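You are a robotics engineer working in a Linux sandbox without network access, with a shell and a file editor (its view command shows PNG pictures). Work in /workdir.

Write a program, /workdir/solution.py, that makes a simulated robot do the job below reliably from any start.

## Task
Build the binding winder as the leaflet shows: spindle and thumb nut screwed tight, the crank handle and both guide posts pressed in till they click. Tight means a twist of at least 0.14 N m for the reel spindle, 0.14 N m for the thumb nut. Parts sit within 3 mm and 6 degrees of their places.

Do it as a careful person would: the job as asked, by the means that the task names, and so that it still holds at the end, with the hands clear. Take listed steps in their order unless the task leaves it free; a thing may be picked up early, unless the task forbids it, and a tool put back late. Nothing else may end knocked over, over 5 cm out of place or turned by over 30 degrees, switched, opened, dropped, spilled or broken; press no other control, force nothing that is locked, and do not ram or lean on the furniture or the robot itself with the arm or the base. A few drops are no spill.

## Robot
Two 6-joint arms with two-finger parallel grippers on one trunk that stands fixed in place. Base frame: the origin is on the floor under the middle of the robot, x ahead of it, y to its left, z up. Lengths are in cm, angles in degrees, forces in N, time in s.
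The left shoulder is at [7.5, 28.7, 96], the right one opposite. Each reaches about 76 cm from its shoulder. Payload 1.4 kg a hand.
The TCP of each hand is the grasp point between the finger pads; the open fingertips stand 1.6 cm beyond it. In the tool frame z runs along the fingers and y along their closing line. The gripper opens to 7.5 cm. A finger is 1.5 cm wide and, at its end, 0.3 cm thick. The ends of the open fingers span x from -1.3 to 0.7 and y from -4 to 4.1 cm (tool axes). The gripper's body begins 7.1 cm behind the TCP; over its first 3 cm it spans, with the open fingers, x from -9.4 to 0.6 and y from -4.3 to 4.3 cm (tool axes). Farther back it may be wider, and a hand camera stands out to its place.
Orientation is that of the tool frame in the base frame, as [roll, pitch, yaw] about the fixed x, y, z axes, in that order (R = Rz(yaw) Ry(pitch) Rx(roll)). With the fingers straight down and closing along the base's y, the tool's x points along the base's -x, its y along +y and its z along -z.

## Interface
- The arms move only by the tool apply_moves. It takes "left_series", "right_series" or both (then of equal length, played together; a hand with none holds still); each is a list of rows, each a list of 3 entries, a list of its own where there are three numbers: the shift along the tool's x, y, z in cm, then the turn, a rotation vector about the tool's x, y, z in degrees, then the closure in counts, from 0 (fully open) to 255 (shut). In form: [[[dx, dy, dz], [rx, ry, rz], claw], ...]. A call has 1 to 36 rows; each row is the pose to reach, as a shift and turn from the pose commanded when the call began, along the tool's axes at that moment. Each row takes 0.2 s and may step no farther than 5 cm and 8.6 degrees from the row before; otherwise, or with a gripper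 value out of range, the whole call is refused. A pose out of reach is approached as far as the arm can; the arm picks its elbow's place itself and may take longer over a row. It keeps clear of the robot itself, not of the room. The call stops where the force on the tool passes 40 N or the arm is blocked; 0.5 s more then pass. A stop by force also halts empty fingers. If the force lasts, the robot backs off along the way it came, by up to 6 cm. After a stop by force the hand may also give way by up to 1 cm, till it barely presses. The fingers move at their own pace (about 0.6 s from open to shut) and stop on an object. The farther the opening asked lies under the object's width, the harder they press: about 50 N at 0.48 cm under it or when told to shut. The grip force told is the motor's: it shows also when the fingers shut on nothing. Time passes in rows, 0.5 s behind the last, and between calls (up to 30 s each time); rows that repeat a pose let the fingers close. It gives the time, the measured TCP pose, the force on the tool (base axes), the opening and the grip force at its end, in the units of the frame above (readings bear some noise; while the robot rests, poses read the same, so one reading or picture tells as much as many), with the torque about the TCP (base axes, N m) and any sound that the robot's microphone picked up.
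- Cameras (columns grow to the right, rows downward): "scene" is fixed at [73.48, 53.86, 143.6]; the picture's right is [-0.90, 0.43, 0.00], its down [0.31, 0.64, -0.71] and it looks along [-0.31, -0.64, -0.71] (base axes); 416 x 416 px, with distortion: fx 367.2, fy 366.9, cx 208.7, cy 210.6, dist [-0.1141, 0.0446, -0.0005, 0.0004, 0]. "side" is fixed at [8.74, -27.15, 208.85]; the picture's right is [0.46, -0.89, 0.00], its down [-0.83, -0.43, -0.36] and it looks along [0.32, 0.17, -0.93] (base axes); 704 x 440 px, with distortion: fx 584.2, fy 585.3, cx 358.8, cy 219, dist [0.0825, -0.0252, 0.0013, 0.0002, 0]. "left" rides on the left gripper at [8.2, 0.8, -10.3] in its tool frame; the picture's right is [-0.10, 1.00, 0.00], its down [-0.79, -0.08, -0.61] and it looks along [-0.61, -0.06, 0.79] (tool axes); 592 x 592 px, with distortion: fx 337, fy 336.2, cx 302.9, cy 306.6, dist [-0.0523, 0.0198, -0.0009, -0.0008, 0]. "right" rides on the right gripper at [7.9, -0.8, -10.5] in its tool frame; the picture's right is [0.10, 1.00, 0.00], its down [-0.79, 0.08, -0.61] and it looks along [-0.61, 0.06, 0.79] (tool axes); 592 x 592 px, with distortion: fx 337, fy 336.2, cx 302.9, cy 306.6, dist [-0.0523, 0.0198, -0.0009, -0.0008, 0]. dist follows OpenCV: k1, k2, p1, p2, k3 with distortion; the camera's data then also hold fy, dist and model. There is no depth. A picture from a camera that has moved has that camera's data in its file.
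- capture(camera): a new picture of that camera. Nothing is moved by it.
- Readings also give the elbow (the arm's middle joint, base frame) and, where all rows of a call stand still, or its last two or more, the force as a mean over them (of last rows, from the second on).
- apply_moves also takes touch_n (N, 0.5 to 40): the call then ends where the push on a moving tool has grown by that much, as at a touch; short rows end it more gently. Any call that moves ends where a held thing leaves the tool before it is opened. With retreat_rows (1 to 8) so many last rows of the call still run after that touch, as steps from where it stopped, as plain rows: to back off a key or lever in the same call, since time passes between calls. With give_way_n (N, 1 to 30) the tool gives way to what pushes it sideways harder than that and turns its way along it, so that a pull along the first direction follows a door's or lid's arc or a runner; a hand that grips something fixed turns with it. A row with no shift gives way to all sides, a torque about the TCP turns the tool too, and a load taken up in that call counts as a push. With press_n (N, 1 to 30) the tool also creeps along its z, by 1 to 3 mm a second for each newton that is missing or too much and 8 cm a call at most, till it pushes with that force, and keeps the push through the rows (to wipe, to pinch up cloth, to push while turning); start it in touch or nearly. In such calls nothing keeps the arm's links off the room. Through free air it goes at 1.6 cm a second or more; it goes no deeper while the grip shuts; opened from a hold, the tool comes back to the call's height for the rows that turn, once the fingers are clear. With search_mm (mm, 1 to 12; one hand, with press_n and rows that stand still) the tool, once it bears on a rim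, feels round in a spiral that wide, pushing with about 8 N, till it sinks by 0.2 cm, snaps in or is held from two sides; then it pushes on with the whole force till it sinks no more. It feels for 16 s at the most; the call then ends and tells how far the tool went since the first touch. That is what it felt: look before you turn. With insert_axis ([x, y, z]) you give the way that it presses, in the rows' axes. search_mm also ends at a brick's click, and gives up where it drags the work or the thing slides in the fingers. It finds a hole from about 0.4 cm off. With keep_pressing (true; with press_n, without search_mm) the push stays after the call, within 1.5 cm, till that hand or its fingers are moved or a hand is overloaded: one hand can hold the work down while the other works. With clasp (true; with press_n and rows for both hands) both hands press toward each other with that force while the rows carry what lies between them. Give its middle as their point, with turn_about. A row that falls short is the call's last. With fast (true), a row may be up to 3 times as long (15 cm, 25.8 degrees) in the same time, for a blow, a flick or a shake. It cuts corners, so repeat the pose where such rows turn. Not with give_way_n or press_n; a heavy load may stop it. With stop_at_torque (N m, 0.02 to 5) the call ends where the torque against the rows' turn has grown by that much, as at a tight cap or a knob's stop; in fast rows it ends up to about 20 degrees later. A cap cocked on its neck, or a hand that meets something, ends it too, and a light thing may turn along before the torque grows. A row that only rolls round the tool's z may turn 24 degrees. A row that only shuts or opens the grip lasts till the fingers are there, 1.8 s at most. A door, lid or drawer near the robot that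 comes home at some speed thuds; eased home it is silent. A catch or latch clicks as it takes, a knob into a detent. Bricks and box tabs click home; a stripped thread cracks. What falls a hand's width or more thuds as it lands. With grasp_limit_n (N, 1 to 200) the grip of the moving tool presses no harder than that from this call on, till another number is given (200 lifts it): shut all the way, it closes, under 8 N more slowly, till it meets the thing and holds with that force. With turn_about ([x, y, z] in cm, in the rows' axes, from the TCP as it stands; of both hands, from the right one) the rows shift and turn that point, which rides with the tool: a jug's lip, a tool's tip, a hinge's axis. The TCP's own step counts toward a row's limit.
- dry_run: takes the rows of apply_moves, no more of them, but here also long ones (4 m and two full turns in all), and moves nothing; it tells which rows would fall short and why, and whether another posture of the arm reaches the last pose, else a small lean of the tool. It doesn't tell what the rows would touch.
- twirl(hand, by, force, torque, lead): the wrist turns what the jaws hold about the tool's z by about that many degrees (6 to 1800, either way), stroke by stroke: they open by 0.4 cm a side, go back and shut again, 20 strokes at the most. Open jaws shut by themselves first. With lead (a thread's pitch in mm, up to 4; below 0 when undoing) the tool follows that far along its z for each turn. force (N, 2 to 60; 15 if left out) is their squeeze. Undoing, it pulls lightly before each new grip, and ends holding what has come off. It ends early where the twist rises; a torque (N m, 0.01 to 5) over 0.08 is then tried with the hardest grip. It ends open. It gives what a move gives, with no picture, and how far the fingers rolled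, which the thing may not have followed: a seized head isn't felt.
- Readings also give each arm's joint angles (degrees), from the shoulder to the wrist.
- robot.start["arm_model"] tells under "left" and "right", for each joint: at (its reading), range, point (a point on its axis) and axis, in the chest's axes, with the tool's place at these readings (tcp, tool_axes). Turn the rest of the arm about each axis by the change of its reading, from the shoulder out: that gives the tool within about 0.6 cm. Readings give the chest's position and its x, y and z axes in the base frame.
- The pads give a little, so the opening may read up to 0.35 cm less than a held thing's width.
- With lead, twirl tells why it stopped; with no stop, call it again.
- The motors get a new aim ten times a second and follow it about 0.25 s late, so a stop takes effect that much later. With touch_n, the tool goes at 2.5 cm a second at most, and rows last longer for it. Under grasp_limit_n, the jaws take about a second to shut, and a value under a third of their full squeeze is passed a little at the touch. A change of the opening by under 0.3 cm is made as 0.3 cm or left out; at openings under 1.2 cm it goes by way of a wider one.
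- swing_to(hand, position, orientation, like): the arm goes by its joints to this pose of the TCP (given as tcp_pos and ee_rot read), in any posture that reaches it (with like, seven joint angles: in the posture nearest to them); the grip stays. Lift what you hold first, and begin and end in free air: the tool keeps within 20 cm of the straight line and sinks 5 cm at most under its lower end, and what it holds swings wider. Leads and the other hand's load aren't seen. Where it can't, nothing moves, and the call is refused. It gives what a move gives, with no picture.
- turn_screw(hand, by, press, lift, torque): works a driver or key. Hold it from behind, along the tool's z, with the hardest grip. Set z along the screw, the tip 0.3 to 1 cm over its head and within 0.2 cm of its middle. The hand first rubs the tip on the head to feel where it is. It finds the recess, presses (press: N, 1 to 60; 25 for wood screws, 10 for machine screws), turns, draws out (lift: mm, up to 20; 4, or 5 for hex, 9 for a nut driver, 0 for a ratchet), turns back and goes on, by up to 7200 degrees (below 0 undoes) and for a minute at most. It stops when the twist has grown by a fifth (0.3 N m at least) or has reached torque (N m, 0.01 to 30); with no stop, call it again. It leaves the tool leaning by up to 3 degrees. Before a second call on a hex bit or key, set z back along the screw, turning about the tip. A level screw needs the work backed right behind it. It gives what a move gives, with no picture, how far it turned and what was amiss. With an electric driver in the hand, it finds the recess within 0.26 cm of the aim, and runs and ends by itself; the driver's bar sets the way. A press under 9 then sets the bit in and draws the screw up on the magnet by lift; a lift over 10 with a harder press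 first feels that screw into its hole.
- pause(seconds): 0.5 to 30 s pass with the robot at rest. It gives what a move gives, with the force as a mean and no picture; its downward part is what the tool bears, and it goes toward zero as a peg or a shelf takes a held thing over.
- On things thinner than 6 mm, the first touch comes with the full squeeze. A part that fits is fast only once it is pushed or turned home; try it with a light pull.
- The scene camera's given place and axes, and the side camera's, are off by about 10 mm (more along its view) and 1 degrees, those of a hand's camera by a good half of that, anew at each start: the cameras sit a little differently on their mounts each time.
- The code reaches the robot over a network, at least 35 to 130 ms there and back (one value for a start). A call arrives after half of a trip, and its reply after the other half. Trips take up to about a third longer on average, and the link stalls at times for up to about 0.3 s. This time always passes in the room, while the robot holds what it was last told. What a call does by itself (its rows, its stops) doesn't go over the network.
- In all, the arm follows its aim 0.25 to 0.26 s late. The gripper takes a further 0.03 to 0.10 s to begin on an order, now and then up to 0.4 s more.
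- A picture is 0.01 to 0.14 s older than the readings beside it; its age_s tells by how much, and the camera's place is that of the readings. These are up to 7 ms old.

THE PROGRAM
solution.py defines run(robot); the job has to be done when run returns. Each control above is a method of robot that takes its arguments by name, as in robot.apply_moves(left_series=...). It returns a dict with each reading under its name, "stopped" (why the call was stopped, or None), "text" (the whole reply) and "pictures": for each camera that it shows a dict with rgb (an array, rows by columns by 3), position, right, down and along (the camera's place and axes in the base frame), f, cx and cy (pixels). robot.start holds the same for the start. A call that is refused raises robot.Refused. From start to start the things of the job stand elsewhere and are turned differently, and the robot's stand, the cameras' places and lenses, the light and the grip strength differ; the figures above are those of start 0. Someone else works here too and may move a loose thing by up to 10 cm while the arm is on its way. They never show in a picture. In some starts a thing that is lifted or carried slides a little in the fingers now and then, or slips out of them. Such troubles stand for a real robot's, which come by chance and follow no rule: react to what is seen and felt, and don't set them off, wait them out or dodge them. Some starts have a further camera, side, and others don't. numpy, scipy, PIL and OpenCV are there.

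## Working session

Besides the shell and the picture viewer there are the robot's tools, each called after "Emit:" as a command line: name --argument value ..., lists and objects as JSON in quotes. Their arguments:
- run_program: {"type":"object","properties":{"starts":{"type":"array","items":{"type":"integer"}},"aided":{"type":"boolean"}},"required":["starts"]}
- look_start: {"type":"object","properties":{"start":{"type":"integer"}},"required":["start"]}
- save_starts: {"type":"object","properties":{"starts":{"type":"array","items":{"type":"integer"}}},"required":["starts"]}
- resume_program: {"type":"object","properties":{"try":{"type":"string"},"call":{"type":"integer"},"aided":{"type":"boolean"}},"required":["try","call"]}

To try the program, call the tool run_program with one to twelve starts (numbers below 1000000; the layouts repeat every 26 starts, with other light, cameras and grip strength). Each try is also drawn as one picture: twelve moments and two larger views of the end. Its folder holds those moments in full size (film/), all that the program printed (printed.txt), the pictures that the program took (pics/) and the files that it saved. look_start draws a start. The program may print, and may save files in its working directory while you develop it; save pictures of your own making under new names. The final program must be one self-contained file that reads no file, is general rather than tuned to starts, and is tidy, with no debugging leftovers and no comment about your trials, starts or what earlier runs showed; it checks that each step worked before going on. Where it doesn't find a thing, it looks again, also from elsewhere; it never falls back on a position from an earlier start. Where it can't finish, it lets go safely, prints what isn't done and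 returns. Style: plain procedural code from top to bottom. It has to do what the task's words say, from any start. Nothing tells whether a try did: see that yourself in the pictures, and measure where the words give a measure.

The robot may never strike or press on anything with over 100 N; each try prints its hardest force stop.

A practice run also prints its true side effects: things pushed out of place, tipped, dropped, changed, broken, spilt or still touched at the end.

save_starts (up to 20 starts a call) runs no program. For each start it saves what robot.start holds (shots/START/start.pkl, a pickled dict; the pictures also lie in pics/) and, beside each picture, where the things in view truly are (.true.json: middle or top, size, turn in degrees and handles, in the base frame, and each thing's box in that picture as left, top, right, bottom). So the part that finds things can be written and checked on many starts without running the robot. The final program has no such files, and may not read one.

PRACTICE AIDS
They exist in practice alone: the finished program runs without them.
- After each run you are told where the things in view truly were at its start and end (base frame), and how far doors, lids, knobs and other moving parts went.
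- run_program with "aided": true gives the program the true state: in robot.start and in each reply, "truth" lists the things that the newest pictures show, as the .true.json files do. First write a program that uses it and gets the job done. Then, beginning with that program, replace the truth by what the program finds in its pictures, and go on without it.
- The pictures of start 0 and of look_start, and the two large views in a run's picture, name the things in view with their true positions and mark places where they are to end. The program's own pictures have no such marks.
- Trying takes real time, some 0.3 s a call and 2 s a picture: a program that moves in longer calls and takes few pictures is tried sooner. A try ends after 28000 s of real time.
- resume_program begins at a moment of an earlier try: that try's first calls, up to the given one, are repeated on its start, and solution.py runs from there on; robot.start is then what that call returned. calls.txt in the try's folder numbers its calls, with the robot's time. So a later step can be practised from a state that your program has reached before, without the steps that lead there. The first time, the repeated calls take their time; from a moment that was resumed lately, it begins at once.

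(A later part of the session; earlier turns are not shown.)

```bash
cd /workdir && cat src/c_shapes.py src/d_grid.py src/e_fit.py
```

```text
# ---------------------------------------------------------------- shapes

def circle(radius, z, x=0.0, y=0.0, count=16):
    a = np.arange(count) * 2 * np.pi / count
    return np.column_stack([x + radius * np.cos(a), y + radius * np.sin(a), np.full(count, z)])


def corners(x, y, z):
    return np.array([[a, b, c] for a in x for b in y for c in z], float)


def hull(points):
    """A convex body: its faces' planes, its vertices and its bounding ball."""
    points = np.asarray(points, float)
    middle = (points.min(0) + points.max(0)) / 2
    return SimpleNamespace(planes=np.unique(ConvexHull(points).equations.round(5), axis=0), points=points,
                           middle=middle, radius=norm(points - middle).max())


def skin(body, spacing):
    """Points all over a convex body, about that far apart."""
    points = [body.points]
    for triangle in body.points[ConvexHull(body.points).simplices]:
        n = int(2 * norm(triangle - np.roll(triangle, 1, 0)).max() / spacing) + 1
        points.append(np.array([(i, j, n - i - j) for i in range(n + 1) for j in range(n + 1 - i)]) @ triangle / n)
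    points = np.vstack(points)
    return points[np.unique(np.round(points / spacing), axis=0, return_index=True)[1]]


def shape(cones=(), holes=(), box=None):
    """Cones are (r0, r1, z0, z1, x, y), holes (r, z, x, y); a box is its length, width and height."""
    cones = [tuple(c) + (0, 0)[:6 - len(c)] for c in cones]
    bodies = [hull(np.vstack([circle(r0, z0, x, y), circle(r1, z1, x, y)])) for r0, r1, z0, z1, x, y in cones]
    if box:
        bodies.append(hull(corners((-box[0] / 2, box[0] / 2), (-box[1] / 2, box[1] / 2), (0, box[2]))))
    rims = {(r, z, x, y) for r0, r1, z0, z1, x, y in cones for r, z in ((r0, z0), (r1, z1))}
    rims |= {tuple(h) + (0, 0)[:4 - len(h)] for h in holes}
    return SimpleNamespace(cones=cones, rims=sorted(rims), box=box, bodies=bodies, top=max(b.points[:, 2].max() for b in bodies),
                           skin=np.vstack([skin(b, 1.5) for b in bodies]))


#DIMS
BASE_TOP = 2.7
STUD = np.array([4.5, 0, BASE_TOP])
POST_HOLES = np.array([[-6.0, 2.5, BASE_TOP], [-10.0, -2.5, BASE_TOP]])
BLOCK_SEATS = np.array([[x, 0, .6] for x in (-4.2, 0, 4.2)])
SOCKET = np.array([4.55, 0, 2.05])
SHAPES = {
    "base": shape([(.4, .4, BASE_TOP, 3.95, *STUD[:2]), (.4, .3, 3.95, 4.1, *STUD[:2])],
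                  [(.37, BASE_TOP, *hole[:2]) for hole in POST_HOLES], (26, 13.6, BASE_TOP)),
    "block": shape([], [(.33, 1.8, *seat[:2]) for seat in BLOCK_SEATS], (13, 4.5, 1.8)),
    "spindle": shape([(1.8, 1.8, 0, 1.6), (1.8, 1.6, 1.6, 1.8), (.6, .6, 1.8, 10.7), (.32, .32, 10.7, 11.95)], [(.4, 0)]),
    "spacer": shape([(2, 2, 0, .9)], [(.62, .9), (.62, 0)]),
    "teal": shape([(5.6, 5.6, 0, .33), (1.5, 1.5, .33, 1.58)], [(.6, 1.58), (.6, 0)]),
    "roll": shape([(2.8, 2.8, 0, 5.8)], [(1.63, 5.8), (1.63, 0)]),
    "cream": shape([(1.5, 1.5, 0, .88), (5.62, 5.62, .88, 1.16), (1.35, 1.35, 1.16, 2.38), (.81, .81, 1.16, SOCKET[2], *SOCKET[:2])],
                   [(.6, 2.38), (.38, SOCKET[2], *SOCKET[:2])]),
    "nut": shape([(1, 1, 0, .5), (1.45, 1.45, .5, 1.45)], [(.37, 1.45), (.37, 0)]),
    "crank": shape([(.15, .26, 0, .15), (.26, .26, .15, .75), (.7, .94, .75, 3.3), (.94, .58, 3.3, 3.63)]),
    "post": shape([(.35, .35, 0, 1.2), (.7, .7, 1.2, 10.65), (.7, .52, 10.65, 10.92)]),
}
#END

# One finger, with its pad at y = 0, and the rest of the hand; all in the tool frame.
FINGER = [hull([(-.6, 0, 1.55), (.55, 0, 1.55), (-.6, .3, 1.55), (.55, .3, 1.55), (-2.6, .9, -.8), (.6, .9, -.8),
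                (-5.1, 0, -3.5), (-5.1, 2.3, -3.5), (-5.1, 0, -6.2), (-5.1, 3.0, -6.2), (.8, 0, -6.2), (.8, 3.0, -6.2), (.8, 2.6, -5)]),
          hull([(-5.1, y, z) for y in (0, 2.6) for z in (-3.5, -7.1)] + [(-9.4, y, z) for y in (0, 2.6) for z in (-5.3, -7.1)])]
FINGERS = {1: FINGER, -1: [hull(body.points * [1, -1, 1]) for body in FINGER]}
PALM = [hull(corners((-9.4, .8), (-4.4, 4.4), (-8.8, -6.2))),
        hull(np.vstack([circle(3.1, z, -4.4, count=8) for z in (-8.8, -20)])),
        hull(corners((-1.5, 7), (-1.2, 1.2), (-12.8, -12))),
        hull(corners((-1.1, 1.1), (-2.1, 2.1), (-1.1, 1.1)) @ spin(1, 37.6) + (8.4, 0, -12.2))]
FINGER_SKIN = np.vstack([skin(FINGER[0], 1.3), skin(FINGER[1], 2)] + [body.points for body in FINGER])
PALM_SKIN = np.vstack([skin(body, 2.2) for body in PALM] + [PALM[3].points])


def hand_bodies(T, gap, camera=True):
    fingers = [(T @ pose((0, s * gap / 2, 0)), body) for s in (1, -1) for body in FINGERS[s]]
    return fingers + [(T, body) for body in PALM[:4 if camera else 2]]


def hand_skin(gap):
    finger = FINGER_SKIN + [0, gap / 2, 0]
    return np.vstack([finger, finger * [1, -1, 1], PALM_SKIN])


def blocked(points, eye, bodies, margin):
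    """Which points lie behind one of the convex bodies, grown by margin, as seen from eye."""
    hidden = np.zeros(len(points), bool)
    way = unit(points - eye)
    for T, body in bodies:
        middle = carry(T, body.middle) - eye
        k = np.nonzero(~hidden & (middle @ middle - np.maximum(way @ middle, 0) ** 2 < (body.radius + .5) ** 2))[0]
        if len(k):
            normals = body.planes[:, :3] @ T[:3, :3].T
            near = (points[k] - T[:3, 3]) @ normals.T + body.planes[:, 3] - margin
            rate = (eye - points[k]) @ normals.T
            t = -near / np.where(np.abs(rate) < 1e-9, 1e-9, rate)
            hidden[k] = np.where(rate < 0, t, 0).max(1).clip(0) < np.where(rate >= 0, t, 1).min(1).clip(max=1)
    return hidden


def outline(form, eye, spacing):
    """Points on the edges of a shape as seen from eye, and the edges' directions; all in the shape's frame."""
    points, ways = [], []

    def add_line(a, b):
        count = int(norm(b - a) / spacing) + 1
        points.append(a + np.outer((np.arange(count) + .5) / count, b - a))
        ways.append(np.tile(unit(b - a), (count, 1)))

    for r, z, x, y in form.rims:
        ring = circle(r, z, x, y, int(np.clip(6.3 * r / spacing, 10, 90)))
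        points.append(ring)
        ways.append(np.cross(UP, ring - (x, y, z)) / r)
    for r0, r1, z0, z1, x, y in form.cones:
        level = eye[:2] - (x, y)
        edge_on = (r0 + (r1 - r0) * (eye[2] - z0) / (z1 - z0)) / max(norm(level), 1e-6)
        if abs(edge_on) < 1:
            for a in np.radians(heading(level)) + np.arccos(edge_on) * np.array([1, -1]):
                out = np.array([np.cos(a), np.sin(a), 0])
                add_line(r0 * out + (x, y, z0), r1 * out + (x, y, z1))
    if form.box:
        c = form.bodies[-1].points
        for i, j in [(i, i + bit) for i in range(8) for bit in (1, 2, 4) if not i & bit]:
            add_line(c[i], c[j])
    points, ways = np.vstack(points), np.vstack(ways)
    seen = ~blocked(points, eye, [(np.eye(4), body) for body in form.bodies], -.01)
    return points[seen], ways[seen]


# ---------------------------------------------------------------- cameras and the mat's grid

def make_view(picture):
    U, _, V = np.linalg.svd(np.column_stack([picture["right"], picture["down"], picture["along"]]))
    K = np.array([[picture["f"], 0, picture["cx"]], [0, picture.get("fy", picture["f"]), picture["cy"]], [0, 0, 1.0]])
    return SimpleNamespace(T=pose(picture["position"], U @ V), K=K, dist=np.array(picture.get("dist", np.zeros(5)), float),
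                           rgb=picture["rgb"], smooth=cv2.GaussianBlur(picture["rgb"].astype(np.float32), (0, 0), 1.0))


def project(view, points, T=None):
    """Pixels of world points; what lies behind or far beside the camera lands outside the picture."""
    T = view.T if T is None else T
    c = (np.asarray(points, float) - T[:3, 3]) @ T[:3, :3]
    x, y = c[..., 0] / np.maximum(c[..., 2], 1e-3), c[..., 1] / np.maximum(c[..., 2], 1e-3)
    k1, k2, p1, p2, k3 = view.dist
    r2 = np.minimum(x * x + y * y, 2.2)
    g = 1 + r2 * (k1 + r2 * (k2 + r2 * k3))
    bent = np.stack([x * g + 2 * p1 * x * y + p2 * (r2 + 2 * x * x), y * g + p1 * (r2 + 2 * y * y) + 2 * p2 * x * y], -1)
    return np.where(c[..., 2:] > 1, np.clip(bent, -5, 5), -5) * view.K[[0, 1], [0, 1]] + view.K[:2, 2]


def rays(view, pixels):
    flat = cv2.undistortPointsIter(np.asarray(pixels, float).reshape(-1, 1, 2), view.K, view.dist, None, None, (3, 20, 1e-9))
    return np.column_stack([flat.reshape(-1, 2), np.ones(len(flat))])


def drop(T, directions, z=MAT_Z):
    """Where camera rays meet a level plane."""
    d = directions @ T[:3, :3].T
    return T[:2, 3] + d[:, :2] * ((z - T[2, 3]) / np.minimum(d[:, 2], -.02))[:, None]


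def in_picture(view, pixels, margin=3):
    return ((pixels > margin) & (pixels < np.array(view.rgb.shape[1::-1]) - 1 - margin)).all(-1)


def pick_pixels(image, pixels):
    flat = np.asarray(pixels, np.float32).reshape(-1, 2)
    padded = np.resize(flat, (len(flat) // 1024 + 1, 1024, 2))
    values = cv2.remap(image, padded, None, cv2.INTER_LINEAR, borderMode=cv2.BORDER_REPLICATE)
    return values.reshape((-1,) + image.shape[2:])[:len(flat)].reshape(pixels.shape[:-1] + image.shape[2:])


def is_blue(colours):
    r, g, b = np.moveaxis(colours, -1, 0)
    return (b > 1.28 * r + 3) & (b > 1.13 * g) & (g > 1.08 * r)


def grid_points(view):
    """Points on the mat's light lines, and the lines' directions there."""
    blue = cv2.morphologyEx(is_blue(view.smooth).astype(np.uint8), cv2.MORPH_CLOSE, np.ones((3, 3), np.uint8))
    inside = cv2.erode(blue, np.ones((7, 7), np.uint8), borderValue=0) > 0
    if inside.sum() < 500:
        return np.zeros((0, 2)), np.zeros((0, 2))
    light = np.log(view.rgb.astype(np.float32).sum(2) + 30)
    gx, gy, xx, xy, yy = (gaussian_filter(light, 1.4, order=o) for o in ((0, 1), (1, 0), (0, 2), (1, 1), (2, 0)))
    angle = .5 * np.arctan2(-2 * gaussian_filter(xy * inside, 2.5), -gaussian_filter((xx - yy) * inside, 2.5))
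    nx, ny = np.cos(angle), np.sin(angle)
    ridge = -(xx * nx * nx + 2 * xy * nx * ny + yy * ny * ny)
    offset = (gx * nx + gy * ny) / np.maximum(ridge, 1e-9)
    y, x = np.nonzero(inside & (np.abs(offset) < .55) & (ridge > max(.004, 2.5 * np.median(np.abs(ridge[inside])))))
    if len(x) < 50:
        return np.zeros((0, 2)), np.zeros((0, 2))
    points = np.column_stack([x + (nx * offset)[y, x], y + (ny * offset)[y, x]])
    some = points[::1 + len(points) // 3000]
    reach, near = cKDTree(points).query(some, 9)
    centred = points[near] - points[near].mean(1, keepdims=True)
    spread, way = np.linalg.eigh(np.einsum("nki,nkj->nij", centred, centred) / 9)
    straight = (spread[:, 0] < .12) & (reach[:, -1] < 9)
    return some[straight], way[straight, :, 1]


def whole_cells(view, T):
    """By how many cells the camera must shift for the mat's border to fit, and how clear that is."""
    shift, clear = np.zeros(2), np.zeros(2)
    cells = np.array([0, -1, 1, -2, 2])
    for a in (0, 1):
        along = np.arange(-MAT_HALF[1 - a], MAT_HALF[1 - a], .25)
        X = np.zeros((5, 2, 2, len(along), 3)) + [*world.mat, MAT_Z]
        X[..., 1 - a] += along
        X[..., a] += (np.outer([-1, 1], MAT_HALF[a] + np.array([-.45, .45])) - CELL * cells[:, None, None])[..., None]
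        pixels = project(view, X, T)
        blue, seen = is_blue(pick_pixels(view.smooth, pixels)), in_picture(view, pixels).all(2)
        score = (seen * (1 * (blue[:, :, 0] & ~blue[:, :, 1]) - blue[:, :, 1])).sum((1, 2)) - 3 * np.abs(cells)
        shift[a], clear[a] = CELL * cells[np.argmax(score)], np.diff(np.sort(score))[-1]
    return shift, clear


def locate_on_grid(view, rough):
    """The camera's pose and its covariance from the grid alone, or None. A rough start is first searched around."""
    pixels, way = grid_points(view)
    if len(pixels) < 40:
        return None
    at, along, across = rays(view, pixels), rays(view, pixels + way), rays(view, pixels + way[:, ::-1] * [1, -1])
    spot = drop(view.T, at)
    keep = (norm(drop(view.T, across) - spot) < CELL / 7) & (np.abs(spot - world.mat) < MAT_HALF + (9 if rough else -1.5)).all(1)
    at, along, across = at[keep], along[keep], across[keep]
    if len(at) < (300 if rough else 40):
        return None
    n, origin, d = np.arange(len(at)), world.mat + [CELL / 2, 0], np.zeros(6)

    def slants(turn):
        T = nudged(view.T, np.r_[turn, 0, 0, 0])
        a, b = drop(T, along) - drop(T, at), drop(T, across) - drop(T, at)
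        axis = (np.abs(a[:, 1]) < np.abs(a[:, 0])).astype(int)
        return np.degrees(np.arctan(a[n, axis] / (b[n, axis] + 1e-12))), axis

    if rough:
        d[:3] = least_squares(lambda turn: np.r_[slants(turn)[0], turn] / 3, d[:3], loss="cauchy").x
    slant, axis = slants(d[:3])
    good = np.abs(slant) < 8
    if good.sum() < 30:
        return None
    if rough:
        spot = drop(nudged(view.T, d), at)
        weight = good / (1 + (norm(spot - np.median(spot[good], axis=0)) / 8) ** 2)
        lifts = np.arange(-2.5, 2.51, .1)
        waves = weight * np.exp(2j * np.pi / CELL * np.outer(1 + lifts / (view.T[2, 3] - MAT_Z), (spot - view.T[:2, 3])[n, axis]))
        waves = np.column_stack([waves[:, axis == a].sum(1) for a in (0, 1)])
        best = np.argmax(np.abs(waves).sum(1))
        d[3:5] = (origin - view.T[:2, 3] - np.angle(waves[best]) * CELL / 2 / np.pi + CELL / 2) % CELL - CELL / 2
        d[5] = lifts[best]

    def misses(d):
        T = nudged(view.T, d)
        spot = drop(T, at)
        off = ((spot - origin)[n, axis] + CELL / 2) % CELL - CELL / 2
        return (off / np.maximum(np.abs((drop(T, across) - spot)[n, axis]), 1e-3))[good]

    loose = np.array([3, 3, 3, 1.5, 1.5, 1.5]) * (1 if rough else .3)
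    for scale in (3, 1.5, .6):
        fit = least_squares(lambda d: np.r_[misses(d) / scale, d / loose], d, loss="cauchy", max_nfev=15)
        d = fit.x
    if np.mean(np.abs(misses(d)) < 1) < .75:
        return None
    clear = np.full(2, np.inf)
    if rough:
        shift, clear = whole_cells(view, nudged(view.T, d))
        d[3:5] += shift
    lines = fit.jac[:-6]
    return nudged(view.T, d), np.linalg.inv(lines.T @ lines / 8 + np.diag(1 / (3 * loose) ** 2)), clear


def camera_model(hand, q, side, x):
    return true_tool(hand, q, side, x) @ camera_mount(hand, x)


def camera_slopes(hand, q, side):
    """The modelled camera poses, and how they move with each error parameter."""
    x = world.arm[hand].error
    T = camera_model(hand, q, side, x)
    slopes = [gap_between(camera_model(hand, q, side, x + e * 1e-4), T) / 1e-4 for e in np.eye(len(x))]
    return T, np.stack(slopes, -1)


def joint_scatter(slopes):
    """The covariance of the camera's pose that no calibration removes."""
    J = slopes[..., :6] * JOINT_NOISE
    return J @ np.swapaxes(J, -1, -2) + np.diag([.02] * 3 + [.012] * 3) ** 2


def calibrate(hand):
    """Fits the arm's error model to all the pictures located so far."""
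    arm = world.arm[hand]
    q, side, T, cov = (np.array(column) for column in zip(*arm.sights))
    for _ in range(3 if len(q) < 12 else 1):
        model, slopes = camera_slopes(hand, q, side)
        white = np.linalg.inv(np.linalg.cholesky(cov + joint_scatter(slopes)))
        miss, A = (white @ gap_between(T, model)[..., None])[..., 0], white @ slopes
        step = np.zeros(30)
        weight = np.ones(len(q))
        for _ in range(4):
            normal = np.einsum("n,nki,nkj->ij", weight, A, A) + np.diag(ERROR_SPREAD ** -2)
            step = np.linalg.solve(normal, np.einsum("n,nki,nk->i", weight, A, miss) + (ERROR_MEAN - arm.error) / ERROR_SPREAD ** 2)
            weight = 1 / (1 + ((miss - A @ step) ** 2).sum(1) / 25)
        arm.error, arm.spread = arm.error + step, np.linalg.inv(normal)


def look(hand, loaded=False):
    """Takes a hand picture and locates it. Unless the hand bears on something, it refines the calibration."""
    arm = world.arm[hand]
    view = make_view(world.robot.capture(camera=hand)["pictures"][hand])
    view.hand = hand
    model, slopes = camera_slopes(hand, arm.q, arm.side)
    doubt = slopes @ arm.spread @ slopes.T
    rough = loaded or np.sqrt(np.diag(doubt))[:3].max() > .25
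    view.T = model
    found = locate_on_grid(view, rough) or (None if rough else locate_on_grid(view, True))
    view.located = found is not None
    if found:
        T, cov, clear = found
        sure = np.sqrt(np.diag(doubt))[3:5] < .45
        T[:2, 3] -= sure * CELL * np.round((T[:2, 3] - model[:2, 3]) / CELL)
        view.located = (sure | (clear > 12)).all()
    if view.located:
        if not loaded and np.sqrt(np.diag(cov))[:3].max() < .3:
            arm.sights.append((arm.q, arm.side, T, cov))
            calibrate(hand)
            model, slopes = camera_slopes(hand, arm.q, arm.side)
        prior = joint_scatter(slopes) * (25 if loaded else 2) + slopes @ arm.spread @ slopes.T
        pull = np.linalg.solve(prior + cov, gap_between(T, model))
        view.T = nudged(model, prior @ pull)
        arm.slack = JOINT_NOISE ** 2 * (25 if loaded else 2) * (slopes[:, :6].T @ pull)
        view.miss = gap_between(T, model)
    else:
        view.T = tool(hand) @ camera_mount(hand, arm.error)
    view.tool = view.T @ inv(camera_mount(hand, arm.error))
    view.hands = {h: (view.tool if h == hand else tool(h), world.arm[h].gap) for h in HANDS}
    return view


# ---------------------------------------------------------------- fitting shapes to pictures

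def form_of(name):
    return SHAPES[name.rstrip("12")]


def place_of(name):
    """A thing's pose in the world, also while a hand holds it."""
    for hand, arm in world.arm.items():
        if arm.held == name:
            return tool(hand) @ arm.grip
    return world.things[name]


def bodies_except(*names):
    return [(place_of(name), body) for name in world.things if name not in names for body in form_of(name).bodies]


def visible_edges(view, name, T):
    """Edge points of a thing at T that the view shows: in the thing's frame, as pixels, and the edges' normals."""
    eye = view.T[:3, 3]
    form = form_of(name)
    spacing = max(norm(eye - T[:3, 3]) / view.K[0, 0] * 4, .5 if form.box else 0)
    local, ways = outline(form, carry(inv(T), eye), spacing)
    points = carry(T, local)
    pixels = project(view, points)
    along = project(view, points + .05 * ways @ T[:3, :3].T) - pixels
    k = np.nonzero(in_picture(view, pixels, 8) & (norm(along) > 1e-4))[0]
    k = k[~blocked(points[k], eye, [b for hand, (S, gap) in view.hands.items() for b in hand_bodies(S, gap, hand != view.hand)], .1)]
    k = k[~blocked(points[k], eye, bodies_except(name), -.06)]
    return local[k], pixels[k], unit(along[k])[:, ::-1] * [1, -1]


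def contrast(view, pixels, normals):
    """How sharply the colour changes across an edge at these pixels, relative to the brightness."""
    a, b = pick_pixels(view.smooth, pixels + normals), pick_pixels(view.smooth, pixels - normals)
    return norm(a - b) / (norm(a + b) / 2 + 60)


def find_edges(view, pixels, normals, reach):
    """How far along each normal the nearest clear edge lies, and how clear it is (0 to 1)."""
    steps = np.arange(-reach - .5, reach + .51, .5)
    across = pixels[:, None] + steps[:, None] * normals[:, None]
    along = 1.5 * normals[:, None, ::-1] * [1, -1]
    sharp = sum(contrast(view, across + k * along, normals[:, None]) for k in (-1, 0, 1)) / 3
    left, middle, right = sharp[:, :-2], sharp[:, 1:-1], sharp[:, 2:]
    score = ((middle >= left) & (middle > right)) * np.minimum(middle, .2 + .2 * middle) * np.exp(-(steps[1:-1] / reach) ** 2)
    n, k = np.arange(len(pixels)), score.argmax(1)
    fine = .25 * (left - right)[n, k] / np.minimum((left - 2 * middle + right)[n, k], -1e-9)
    return steps[k + 1] + fine.clip(-.25, .25), (score[n, k] > 0) * np.clip((middle[n, k] - .025) / .08, 0, 1)


def frame_in(view, hand):
    return np.eye(4) if hand is None else view.hands[hand][0]


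def best_of(name, candidates, views, hand=None):
    """How well the edges agree at each of several poses near the first."""
    score = np.zeros(len(candidates))
    for view in views:
        F = frame_in(view, hand)
        local, _, normals = visible_edges(view, name, F @ candidates[0])
        if len(local):
            k = slice(None, None, len(local) // 150 + 1)
            pixels = project(view, carry(F @ candidates, local[k]))
            score += np.minimum(contrast(view, pixels, 1.5 * normals[k]), .3).sum(1)
    return score


def fit_pose(name, T, views, spread, hand=None, reaches=(6, 4, 3, 2, 2), about=None):
    """Fits a thing's pose (in the tool frame, if hand is given) to the edges in the views.

    spread tells how far it may be from T, as a turn about the point `about` on its axis and a shift.
    Returns the pose, the share of its outline that was found, and the pose's covariance."""
    pivot = pose((0, 0, form_of(name).top / 2 if about is None else about))
    start, d, share = T @ pivot, np.zeros(6), 0
    prior = np.diag(np.asarray(spread, float) ** -2) if np.ndim(spread) == 1 else np.linalg.inv(spread)
    normal = prior
    for reach in reaches:
        T, rows, misses, weights = nudged(start, d) @ inv(pivot), [], [], []
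        trials = nudged(start, d + np.eye(6) * 1e-3) @ inv(pivot)
        for view in views:
            F = frame_in(view, hand)
            local, pixels, normals = visible_edges(view, name, F @ T)
            if len(local) > 3:
                miss, clear = find_edges(view, pixels, normals, reach)
                rows.append((((project(view, carry(F @ trials, local)) - pixels) * normals).sum(-1) / 1e-3).T)
                misses.append(miss)
                weights.append(clear)
        if not rows:
            return T, 0, np.linalg.inv(prior)
        A, miss, clear = np.vstack(rows), np.concatenate(misses), np.concatenate(weights)
        step = np.zeros(6)
        for scale in (reach / 2, reach / 3, reach / 3):
            weight = .5 * clear / (1 + ((miss - A @ step) / scale) ** 2) ** 2
            normal = (A.T * weight) @ A + prior
            step = np.linalg.solve(normal, A.T @ (weight * miss) - prior @ d)
        d = d + step
        share = np.mean((clear > .3) & (np.abs(miss - A @ step) < 1.2))
    return nudged(start, d) @ inv(pivot), share, np.linalg.inv(normal)
```

```bash
cd /workdir && cat src/f_space.py src/g_survey.py src/h_plan.py
```

```text
# ---------------------------------------------------------------- free space and ways through it

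MAP_STEP, MAP_CORNER, MAP_SIZE = .25, np.array([-10.0, -90.0]), np.array([480, 720])
MARGINS = np.array([0, .25, .5, 1, 1.5, 2.25], np.float32)
AZIMUTHS = np.arange(-180, 180, 10.0)
PARKED = np.array([42, -8, 100, 72, 0, 0.0])


def relief(*without, extra=()):
    """The heights of the table and all on it, grown sideways by each of the margins."""
    x, y = (MAP_CORNER[i] + MAP_STEP * np.indices(MAP_SIZE)[i] for i in (0, 1))
    ahead, aside = x - world.mat[0], y - world.mat[1]
    leaflet = (np.abs(aside) < 27) * np.clip((ahead - MAT_HALF[0] - 1) * 1.5, 0, 28)
    beside_mat = 35 * ((np.abs(aside) > MAT_HALF[1] + 14) & (ahead > -6))
    own_shelf = (x < 18) * 12 + (x < 11) * 20
    heights = (MAT_Z + np.max([leaflet, beside_mat, own_shelf, 0 * x + world.unseen], axis=0)).astype(np.float32)
    held = [arm.held for arm in world.arm.values()]
    for T, body in bodies_except(*without, *held) + list(extra):
        points = carry(T, body.points)
        patch = np.zeros_like(heights)
        cells = cv2.convexHull(np.rint((points[:, :2] - MAP_CORNER) / MAP_STEP * 16).astype(np.int32)[:, ::-1].copy())
        heights = np.maximum(heights, cv2.fillConvexPoly(patch, cells, float(points[:, 2].max()), shift=4))
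    discs = [cv2.getStructuringElement(cv2.MORPH_ELLIPSE, (2 * int(m / MAP_STEP) + 1,) * 2) for m in MARGINS]
    return np.stack([cv2.dilate(heights, disc) for disc in discs], -1)


def clearance(ground, points):
    cells = np.clip(np.rint((points[..., :2] - MAP_CORNER) / MAP_STEP).astype(int), 0, MAP_SIZE - 1)
    return np.minimum(MARGINS, points[..., 2:].astype(np.float32) - ground[cells[..., 0], cells[..., 1]]).max(-1)


def link_skin(hand, q):
    joints = chain(hand, q)[1][..., 2:5, :]
    middles = np.array([[1, 0, 0], [.75, .25, 0], [.5, .5, 0], [.25, .75, 0], [0, 1, 0], [0, .5, .5], [0, 0, 1]]) @ joints
    return (middles[..., None, :] + 4.5 * np.vstack([np.eye(3), -np.eye(3)])).reshape(joints.shape[:-2] + (-1, 3))


def arm_skin(hand, q, gap=None):
    """Points on the arm, the hand and what it holds."""
    arm = world.arm[hand]
    points = hand_skin(arm.gap if gap is None else gap)
    if arm.held:
        points = np.vstack([points, carry(arm.grip, form_of(arm.held).skin)])
    return np.concatenate([carry(true_tool(hand, q, 0, arm.error), points), link_skin(hand, q)], -2)


def apart(hand, points):
    """How near these points of an arm come to the other arm."""
    other = arm_skin(OTHER[hand], world.arm[OTHER[hand]].q)
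    return cKDTree(other).query(points, distance_upper_bound=8)[0].min(-1)


def joint_line(*corners):
    return np.vstack([np.linspace(a, b, int(np.abs(b - a).max() / 2) + 2)[k > 0:] for k, (a, b) in enumerate(zip(corners, corners[1:]))])


def route(hand, goal):
    """A joint path to goal that keeps clear of everything, over it where needed; None if there is none."""
    start, ground = world.arm[hand].q, relief()
    near = min(1.4, clearance(ground, arm_skin(hand, np.array([start, goal]))).min() - .3)
    ways = [(start, goal)]
    for lift in (5, 10, 16, 24, 34):
        a, b = (np.array([q[0], max(q[1] - lift, min(q[1], -25)), *q[2:]]) for q in (start, goal))
        ways.append((start, a, b, goal))
        tucked = [np.r_[q[0], PARKED[1:4], q[4:]] for q in (start, goal)]
        ways += [(start, a, *tucked, b, goal)] * (lift > 12)
    for way in ways:
        path = joint_line(*way)
        points = arm_skin(hand, path)
        moved = np.minimum(norm(points - points[0]), norm(points - points[-1]))
        if (clearance(ground, points) >= np.where(moved < 3, near, 1.4)).all() and apart(hand, points[1:]).min() > 3:
            return path
    return None


def travel(hand, goal, opening=None):
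    """Takes the arm through free air to these joint readings."""
    path = route(hand, goal)
    if path is None and not is_parked(OTHER[hand]) and world.arm[OTHER[hand]].held is None:
        park(OTHER[hand])
        path = route(hand, goal)
    if path is None:
        raise Trouble("no free way for the " + hand + " arm")
    rows = paced(hand, path, 2.6 if world.arm[hand].held else 3.8)
    if opening is not None:
        opening = np.where(np.arange(len(rows)) < len(rows) // 2, world.arm[hand].opening, opening)
    if not drive(hand, rows, opening):
        raise Trouble("the " + hand + " arm was stopped on its way")


def parking(hand):
    return PARKED * [SIDE[hand], 1, 1, 1, 1, 1]


def is_parked(hand):
    return np.abs(world.arm[hand].q - parking(hand)).max() < 4


def park(hand):
    if not is_parked(hand):
        travel(hand, parking(hand))


def strain(q, room):
    """How awkward a posture is."""
    return np.where(room > .3, 3 * np.exp(-room / 5) + (q[..., 4] / 60) ** 2 + (q[..., 5] / 110) ** 2, np.inf)


def viewpoints(hand, point, distance, azimuth, pitch, aside=18):
    """Joint readings from which the hand's camera sees a point, the best first, with their costs."""
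    D, A, P = (a.ravel() for a in np.meshgrid(distance * np.array([1, 1.2, 1.5, 1.9]), AZIMUTHS, np.arange(-30, 61, 10.0)))
    R = tool_axes(A, P)
    sight = R @ spin(1, -aside)[:, 2]
    T = pose(point - D[:, None] * sight - R @ world.arm[hand].mount[:3, 3], R)
    q, room = joints_for(hand, T)
    cost = strain(q, room - 2) + (wrap(A - azimuth) / 30) ** 2 + ((P - pitch) / 20) ** 2 + 4 * (D / distance - 1)
    k = np.argsort(cost)[:min(150, np.isfinite(cost).sum())]
    points = arm_skin(hand, q[k], 7.5)
    k = k[(clearance(relief(), points).min(-1) > 1.6) & (apart(hand, points) > 4.5)] if len(k) else k
    return [(cost[i], q[i], point - D[i] * sight[i]) for i in k]


# ---------------------------------------------------------------- finding the things

def find_mat(views):
    """The middle of the blue mat, from pictures of any cameras."""
    x, y = np.meshgrid(np.arange(15, 100, .5), np.arange(-70, 70, .5), indexing="ij")
    votes = np.zeros(x.shape, np.float32)
    for view in views:
        pixels = project(view, np.stack([x, y, 0 * x + MAT_Z], -1))
        colours = pick_pixels(view.smooth, pixels)
        pale = (colours.min(-1) > .75 * colours.max(-1)) & (colours.min(-1) > 90)
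        votes += in_picture(view, pixels) * (is_blue(colours) - .5 * pale - .05)
    score = cv2.boxFilter(votes, -1, tuple(int(n) for n in 4 * MAT_HALF[::-1] + 1), normalize=False, borderType=cv2.BORDER_CONSTANT)
    if score.max() < 800:
        raise Trouble("the mat is not in view")
    best = np.unravel_index(score.argmax(), score.shape)
    return np.array([x[best], y[best]])


def survey(hand):
    """Looks over this hand's side of the mat from many postures."""
    views = []
    for ahead, aside, turn, pitch, distance in ((-9, 27, -25, 5, 30), (7, 29, 25, 25, 30), (9, 14, -35, 30, 28), (-11, 12, 40, -10, 27),
                                                (-2, 22, 0, 45, 34), (10, 2, 30, 35, 30), (-10, -2, -40, 10, 27), (3, -8, 0, 25, 32),
                                                (-13, 20, -70, 15, 27), (0, 8, 65, 15, 27)):
        point = np.array([world.mat[0] + ahead, world.mat[1] + SIDE[hand] * aside, MAT_Z])
        found = viewpoints(hand, point, distance, heading(point - shoulder(hand)) + SIDE[hand] * turn, pitch)
        if found:
            travel(hand, found[0][1], 7.5)
            views.append(look(hand))
    return views


# For each thing: its colour, the height at which to look for it, and its size there.
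LOOKS = {"base": ("wood", 2.5, (26, 13.6)), "block": ("wood", 1.6, (13, 4.5)), "teal": ("teal", .3, (11.2,)),
         "cream": ("cream", 1.0, (11.2,)), "roll": ("pink", 5.6, (5.6,)), "spacer": ("red", .6, (4,)),
         "nut": ("brass", 1.0, (3,)), "spindle": ("black", 1.6, (3.4, 1.9)), "crank": ("black", .9, (2.8, 1.8)),
         "post": ("steel", .7, (9.6, 1.4))}
# For things that can lie: the slope of the axis from upright, and the place on it that stays at a known height.
LYING = {"spindle": (98, .9, 1.88), "crank": (84.5, 2.3, .85), "post": (90, 6, .7)}


def colour_of(view, kind):
    """Where the picture shows that colour, once the mat has been given its usual blue."""
    sample = view.smooth[::4, ::4].reshape(-1, 3)
    blue = is_blue(sample)
    r, g, b = np.moveaxis(view.smooth * ([60, 85, 130] / np.median(sample[blue], axis=0) if blue.sum() > 50 else 1) + 1, -1, 0)
    green, blue = g / r, b / r
    grey = (np.abs(green - 1.06) < .15) & (np.abs(blue - 1.15) < .3)
    return {"wood": (green > .7) & (green < .93) & (blue > .5) & (blue < green - .08), "teal": (green > 1.5) & (b < 1.25 * g),
            "cream": grey & (r > 175), "pink": (green > .42) & (green < .88) & (blue > green - .02), "red": (green < .48) & (blue < .55),
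            "brass": (green > .62) & (green < .98) & (blue < .48), "black": (blue < 1.55) & (green > .85) & (g < 72),
            "steel": grey & (r > 55) & (r < 140)}[kind]


def unexplained(view, name):
    """The pixels that show neither a hand nor another known thing."""
    free = np.ones(view.rgb.shape[:2], np.uint8)
    hands = [b for hand, (S, gap) in view.hands.items() for b in hand_bodies(S, gap, hand != view.hand)]
    for T, body in hands + bodies_except(name):
        points = carry(T, body.points)
        pixels = project(view, points[(points - view.T[:3, 3]) @ view.T[:3, 2] > 1])
        if len(pixels) > 2:
            cv2.fillConvexPoly(free, cv2.convexHull(np.rint(pixels).astype(np.int32)), 0)
    return cv2.erode(free, np.ones((5, 5), np.uint8))


def votes_for(name, kind, points, views):
    """The share of the views in which each point has that colour."""
    hits, seen = 0, .4
    for view in views:
        pixels = project(view, points)
        weight = in_picture(view, pixels) * pick_pixels(unexplained(view, name), pixels) / (1 + (norm(points - view.T[:3, 3]) / 50) ** 4)
        hits, seen = hits + weight * pick_pixels(colour_of(view, kind).astype(np.float32), pixels), seen + weight
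    return hits / seen


def best_patches(name, views):
    """Where on the table the thing's colour fills its outline best, and how that is turned there."""
    kind, height, size = LOOKS[name.rstrip("12")]
    x, y = np.meshgrid(np.arange(-23, 24, .25) + world.mat[0], np.arange(-47, 47, .25) + world.mat[1], indexing="ij")
    votes = votes_for(name, kind, np.stack([x, y, 0 * x + MAT_Z + height], -1), views).astype(np.float32)
    span = np.arange(-int(2 * size[0]) - 10, int(2 * size[0]) + 11) * .25
    cells = np.stack(np.meshgrid(span, span, indexing="ij"), -1)
    yaws, scores = np.arange(-90, 90, 5.0) if len(size) == 2 else [0], []
    for yaw in yaws:
        outside = (np.abs(cells @ spin(2, yaw)[:2, :2]) - np.divide(size, 2)).max(-1) if len(size) == 2 else norm(cells) - size[0] / 2
        inner, rim = outside < 0, (outside > .3) & (outside < 1.5)
        scores.append(cv2.filter2D(votes, -1, (inner / inner.sum() - .8 * rim / rim.sum()).astype(np.float32)))
    off_mat = (np.abs(x - world.mat[0]) > MAT_HALF[0]) | (np.abs(y - world.mat[1]) > MAT_HALF[1])
    score, patches = np.max(scores, axis=0) * np.where(off_mat, .4, 1), []
    while len(patches) < 3 and score.max() > .15:
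        k = np.unravel_index(score.argmax(), score.shape)
        patches.append((np.array([x[k], y[k], MAT_Z]), yaws[np.argmax([s[k] for s in scores])]))
        score[np.hypot(x - x[k], y - y[k]) < max(2, size[0] / 2)] = 0
    return patches


def lying(name, spot, yaw):
    """A thing lying on the mat, its axis toward yaw, its stoutest place over the spot."""
    slope, along, height = LYING[name.rstrip("12")]
    return pose([spot[0], spot[1], MAT_Z + height], spin(2, yaw) @ spin(1, slope)) @ pose((0, 0, -along))


def guesses(name, spot, yaw, views):
    """Rough poses of a thing whose colour shows at a spot on the table."""
    if name == "spindle":
        yaws = np.arange(0, 360, 3.0)
        shafts = np.array([carry(lying(name, spot, a), np.outer(np.arange(3, 11.5, .5), UP)) for a in yaws])
        steel = votes_for(name, "steel", shafts, views).mean(1)
        return [lying(name, spot, yaws[np.argmax(steel + np.roll(steel, 1) + np.roll(steel, -1))]), pose(spot)]
    if name in ("crank", "post1", "post2"):
        return [lying(name, spot, yaw + turn) for turn in ((0, 180, 25, 205, -25, 155) if name == "crank" else (0, 180))]
    return [pose(spot, spin(2, yaw + turn)) for turn in ((0, 180) if name == "base" else (0,))]


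def nearest_views(views, point, count):
    shown = [v for v in views if in_picture(v, project(v, point), 15) and not blocked(point[None], v.T[:3, 3], hand_bodies(*v.hands[v.hand], False), .3)[0]]
    return sorted(shown, key=lambda v: norm(v.T[:3, 3] - point))[:count]


def middle_of(name, T):
    return carry(T, form_of(name).top / 2 * UP)


def settle_fit(name, T, views, loose=1.0):
    """Fits a thing that rests somewhere near T. Returns its pose and the share of its outline that was found."""
    views = nearest_views(views, middle_of(name, T), 8)
    upright = tilt(T) < 30
    spread = [.5, .5, 4 * loose, loose / 2, loose / 2, .1] if upright else [3, 3, 12 * loose, loose / 2, loose / 2, .06]
    T, share, _ = fit_pose(name, T, views, spread, about=None if upright else LYING[name.rstrip("12")][1])
    if name == "cream":
        turns = T @ pose(R=spin(2, np.arange(0, 360, 1.5)))
        T, share, _ = fit_pose(name, turns[np.argmax(socket_scores(turns, views))], views, spread, reaches=(3, 2, 2))
    return T, share


def socket_scores(turns, views):
    """How well the edges of the cream flange's socket show at each of these poses."""
    score = np.zeros(len(turns))
    rims = [(circle(r, z, *SOCKET[:2], 24), r) for r, z, x, _ in SHAPES["cream"].rims if x]
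    local = np.vstack([ring for ring, _ in rims])
    ways = np.vstack([np.cross(UP, ring - SOCKET) / r for ring, r in rims])
    for view in views:
        pixels = project(view, carry(turns, local))
        normals = unit(project(view, carry(turns, local + .05 * ways)) - pixels)[..., ::-1] * [1, -1]
        shown = in_picture(view, pixels) & (pick_pixels(unexplained(view, "cream"), pixels) > 0)
        sharp = np.minimum(contrast(view, pixels, normals), .12)
        score += (shown * (sharp - sharp[shown].mean())).sum(1) / norm(view.T[:3, 3] - turns[0, :3, 3]) if shown.any() else 0
    return score


def find_in(name, views):
    """Finds a thing in the views. Tells whether it did."""
    if name.startswith("post") and "block" in world.things:
        taken = [world.things[other][:3, 3] for other in ("post1", "post2") if other != name and other in world.things]
        starts = [T for T in world.things["block"] @ pose(BLOCK_SEATS) if all(norm(T[:3, 3] - p) > 1 for p in taken)]
        T, share = max((settle_fit(name, T, views, .2) for T in starts), key=lambda fit: fit[1])
        if share > .5:
            world.things[name] = T
            return True
    best, most = None, .4
    for spot, yaw in best_patches(name, views):
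        T, share = max((settle_fit(name, T, views) for T in guesses(name, spot, yaw, views)), key=lambda fit: fit[1])
        if share > most:
            best, most = T, share + .1
        if most > .65:
            break
    world.share = most - .1
    if best is not None:
        world.things[name] = best
    return best is not None


# ---------------------------------------------------------------- choosing holds

# Where a part may be gripped: its width there, the height on its axis, and what speaks against it.
# For flat parts, the height is that of the face which the fingertips must stay above.
GRIPS = {"spindle": [(1.2, 4, 0), (1.2, 6.5, .2), (1.2, 9.3, .6), (3.6, .9, 1)], "roll": [(5.6, 3.6, 0), (5.6, 4.8, .5)],
         "crank": [(1.75, 2.4, 0)], "post": [(1.4, 9.3, 0), (1.4, 6.5, .3)],
         "spacer": [(4, 0, 0)], "teal": [(3, .33, 0)], "cream": [(2.7, 1.16, 0)], "nut": [(2.95, .15, 0)]}
FLAT = ("spacer", "teal", "cream", "nut")
PAD = np.array([0, 0, 1.0])
ELBOW_ROOM = .8


def opening_for(hold):
    return min(7.5, hold.width + 2 * ELBOW_ROOM)


def holds_on(name):
    """The ways to grip a part, each with its tool poses all round the part's axis, in the part's frame."""
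    found, form = [], form_of(name)
    for width, height, cost in GRIPS[name.rstrip("12")]:
        for pitch in np.arange(-35, 63, 2.5) if name in FLAT else np.arange(-150, 151, 5.0):
            lean = np.radians(pitch)
            level = height + (name in FLAT) * (.2 + .55 * (np.cos(lean) + abs(np.sin(lean))))
            hold = SimpleNamespace(width=width, pitch=pitch, height=level, cost=cost + (pitch / 90) ** 2,
                                   poses=pose(level * UP, tool_axes(AZIMUTHS, pitch)) @ pose(-PAD))
            points = carry(inv(hold.poses[0]), form.skin)
            depth = [(carry(inv(T), points) @ body.planes[:, :3].T + body.planes[:, 3]).max(1).min()
                     for T, body in hand_bodies(np.eye(4), opening_for(hold))]
            if min(depth[:4]) > .08 and min(depth[4:]) > .5:
                found.append(hold)
    return found


def way_off(T):
    """The direction nearest to straight up in which open fingers leave what is between them."""
    return unit(UP - T[..., :3, 1] * T[..., 2:3, 1])


def pose_costs(hand, poses, gap, ground, rise):
    """How awkward it is to have the tool at these poses and to rise from them; infinite where it can't be done."""
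    q, room = joints_for(hand, poses)
    room = np.minimum(room, joints_for(hand, pose(rise * way_off(poses)) @ poses)[1])
    cost = strain(q, room) + (poses[..., 2, 1] / .25) ** 2
    k = np.nonzero(cost < 12)
    if len(k[0]):
        points = hand_skin(gap)
        comfort = np.clip(.25 + .15 * (norm(points[:, [0, 2]] - [0, 1.5]) - .6), .25, 1.5)
        ease = np.minimum((clearance(ground, carry(poses[k], points)) / comfort).min(-1), clearance(ground, link_skin(hand, q[k])).min(-1))
        cost[k] += np.where(ease > .28, 6 * (1 - np.minimum(ease, 1)) ** 2, np.inf)
    return np.where(cost < 12, cost, np.inf)


def hold_costs(holds, stops, ground):
    """For each hand, hold, stop and azimuth: the cost of holding a part there. A stop is (pose, rise, cost)."""
    table = np.zeros((2, len(holds), len(stops), len(AZIMUTHS)))
    for gap in {opening_for(hold) for hold in holds}:
        k = [i for i, hold in enumerate(holds) if opening_for(hold) == gap]
        poses, own = np.array([holds[i].poses for i in k]), np.array([holds[i].cost for i in k])
        for h, hand in enumerate(HANDS):
            for s, (T, rise, cost) in enumerate(stops):
                table[h, k, s] = pose_costs(hand, T @ poses, gap, ground, rise) + cost + own[:, None] / 2
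    return table


def free_spots(name, ground):
    """Poses in which a part can be put down on the mat for a new grip."""
    spots = []
    ahead, aside = (a.ravel() for a in np.meshgrid(np.arange(-14, 15, 2.0), np.arange(-34, 35, 2.0)))
    points = np.column_stack([ahead + world.mat[0], aside + world.mat[1], 0 * ahead + MAT_Z])
    starts = [] if name == "crank" else [pose()]
    starts += [shifted(lying(name, (0, 0), yaw), -MAT_Z * UP) for yaw in range(0, 360, 30) if name in ("spindle", "crank")]
    for start in starts:
        footprint = (carry(start, form_of(name).skin) * [1, 1, 0] + 1.6 * UP) + points[:, None]
        on_mat = (np.abs(footprint[..., :2] - world.mat) < MAT_HALF - 1).all((1, 2))
        cells = np.rint((footprint[..., :2] - MAP_CORNER) / MAP_STEP).astype(int)
        free = points[on_mat & (ground[cells[..., 0], cells[..., 1], -1] < MAT_Z + .01).all(1)]
        for wish in ((40, 0), (50, 0), (42, 22), (42, -20), (52, 24), (50, -24)) if len(free) else ():
            T = shifted(start, free[np.argmin(norm(free[:, :2] - wish))])
            spots += [T] * all(np.abs(T - other).max() > .1 for other in spots)
    return spots


def plan_move(name, goals):
    """The first pick and place on the best way to one of the goals, by way of the mat where one grip won't do."""
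    holds, ground = holds_on(name), relief(name)
    start = hold_costs(holds, [(world.things[name], 3, 0)], ground)[:, :, 0]
    end = hold_costs(holds, goals, ground)
    direct = start.min(2) + end.min((2, 3))
    stops, best = goals, direct.min()
    if best > 9:
        spots = [(T, 3, 0) for T in free_spots(name, ground)]
        relay = hold_costs(holds, spots, ground)
        each = relay.min(3).reshape(-1, len(spots))
        onward = (each + end.min((2, 3)).reshape(-1, 1)).min(0, initial=np.inf) + 6
        onward = np.minimum(onward, ((each[:, :, None] + each[:, None]).min(0) + onward + 6).min(1, initial=np.inf))
        if (start.min(2).reshape(-1, 1) + each + onward).min(initial=np.inf) < best:
            stops, end = spots, relay + onward[:, None]
    total = start.min(2) + end.min((2, 3))
    if not np.isfinite(total.min()):
        raise Trouble("no grip reaches both the " + name + " and its place")
    h, i = np.unravel_index(total.argmin(), total.shape)
    s, a = np.unravel_index(end[h, i].argmin(), end[h, i].shape)
    return SimpleNamespace(hand=HANDS[h], hold=holds[i], pick=holds[i].poses[start[h, i].argmin()], final=stops is goals,
                           goal=stops[s][0], rise=stops[s][1], tool=stops[s][0] @ holds[i].poses[a], cost=total.min())
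```

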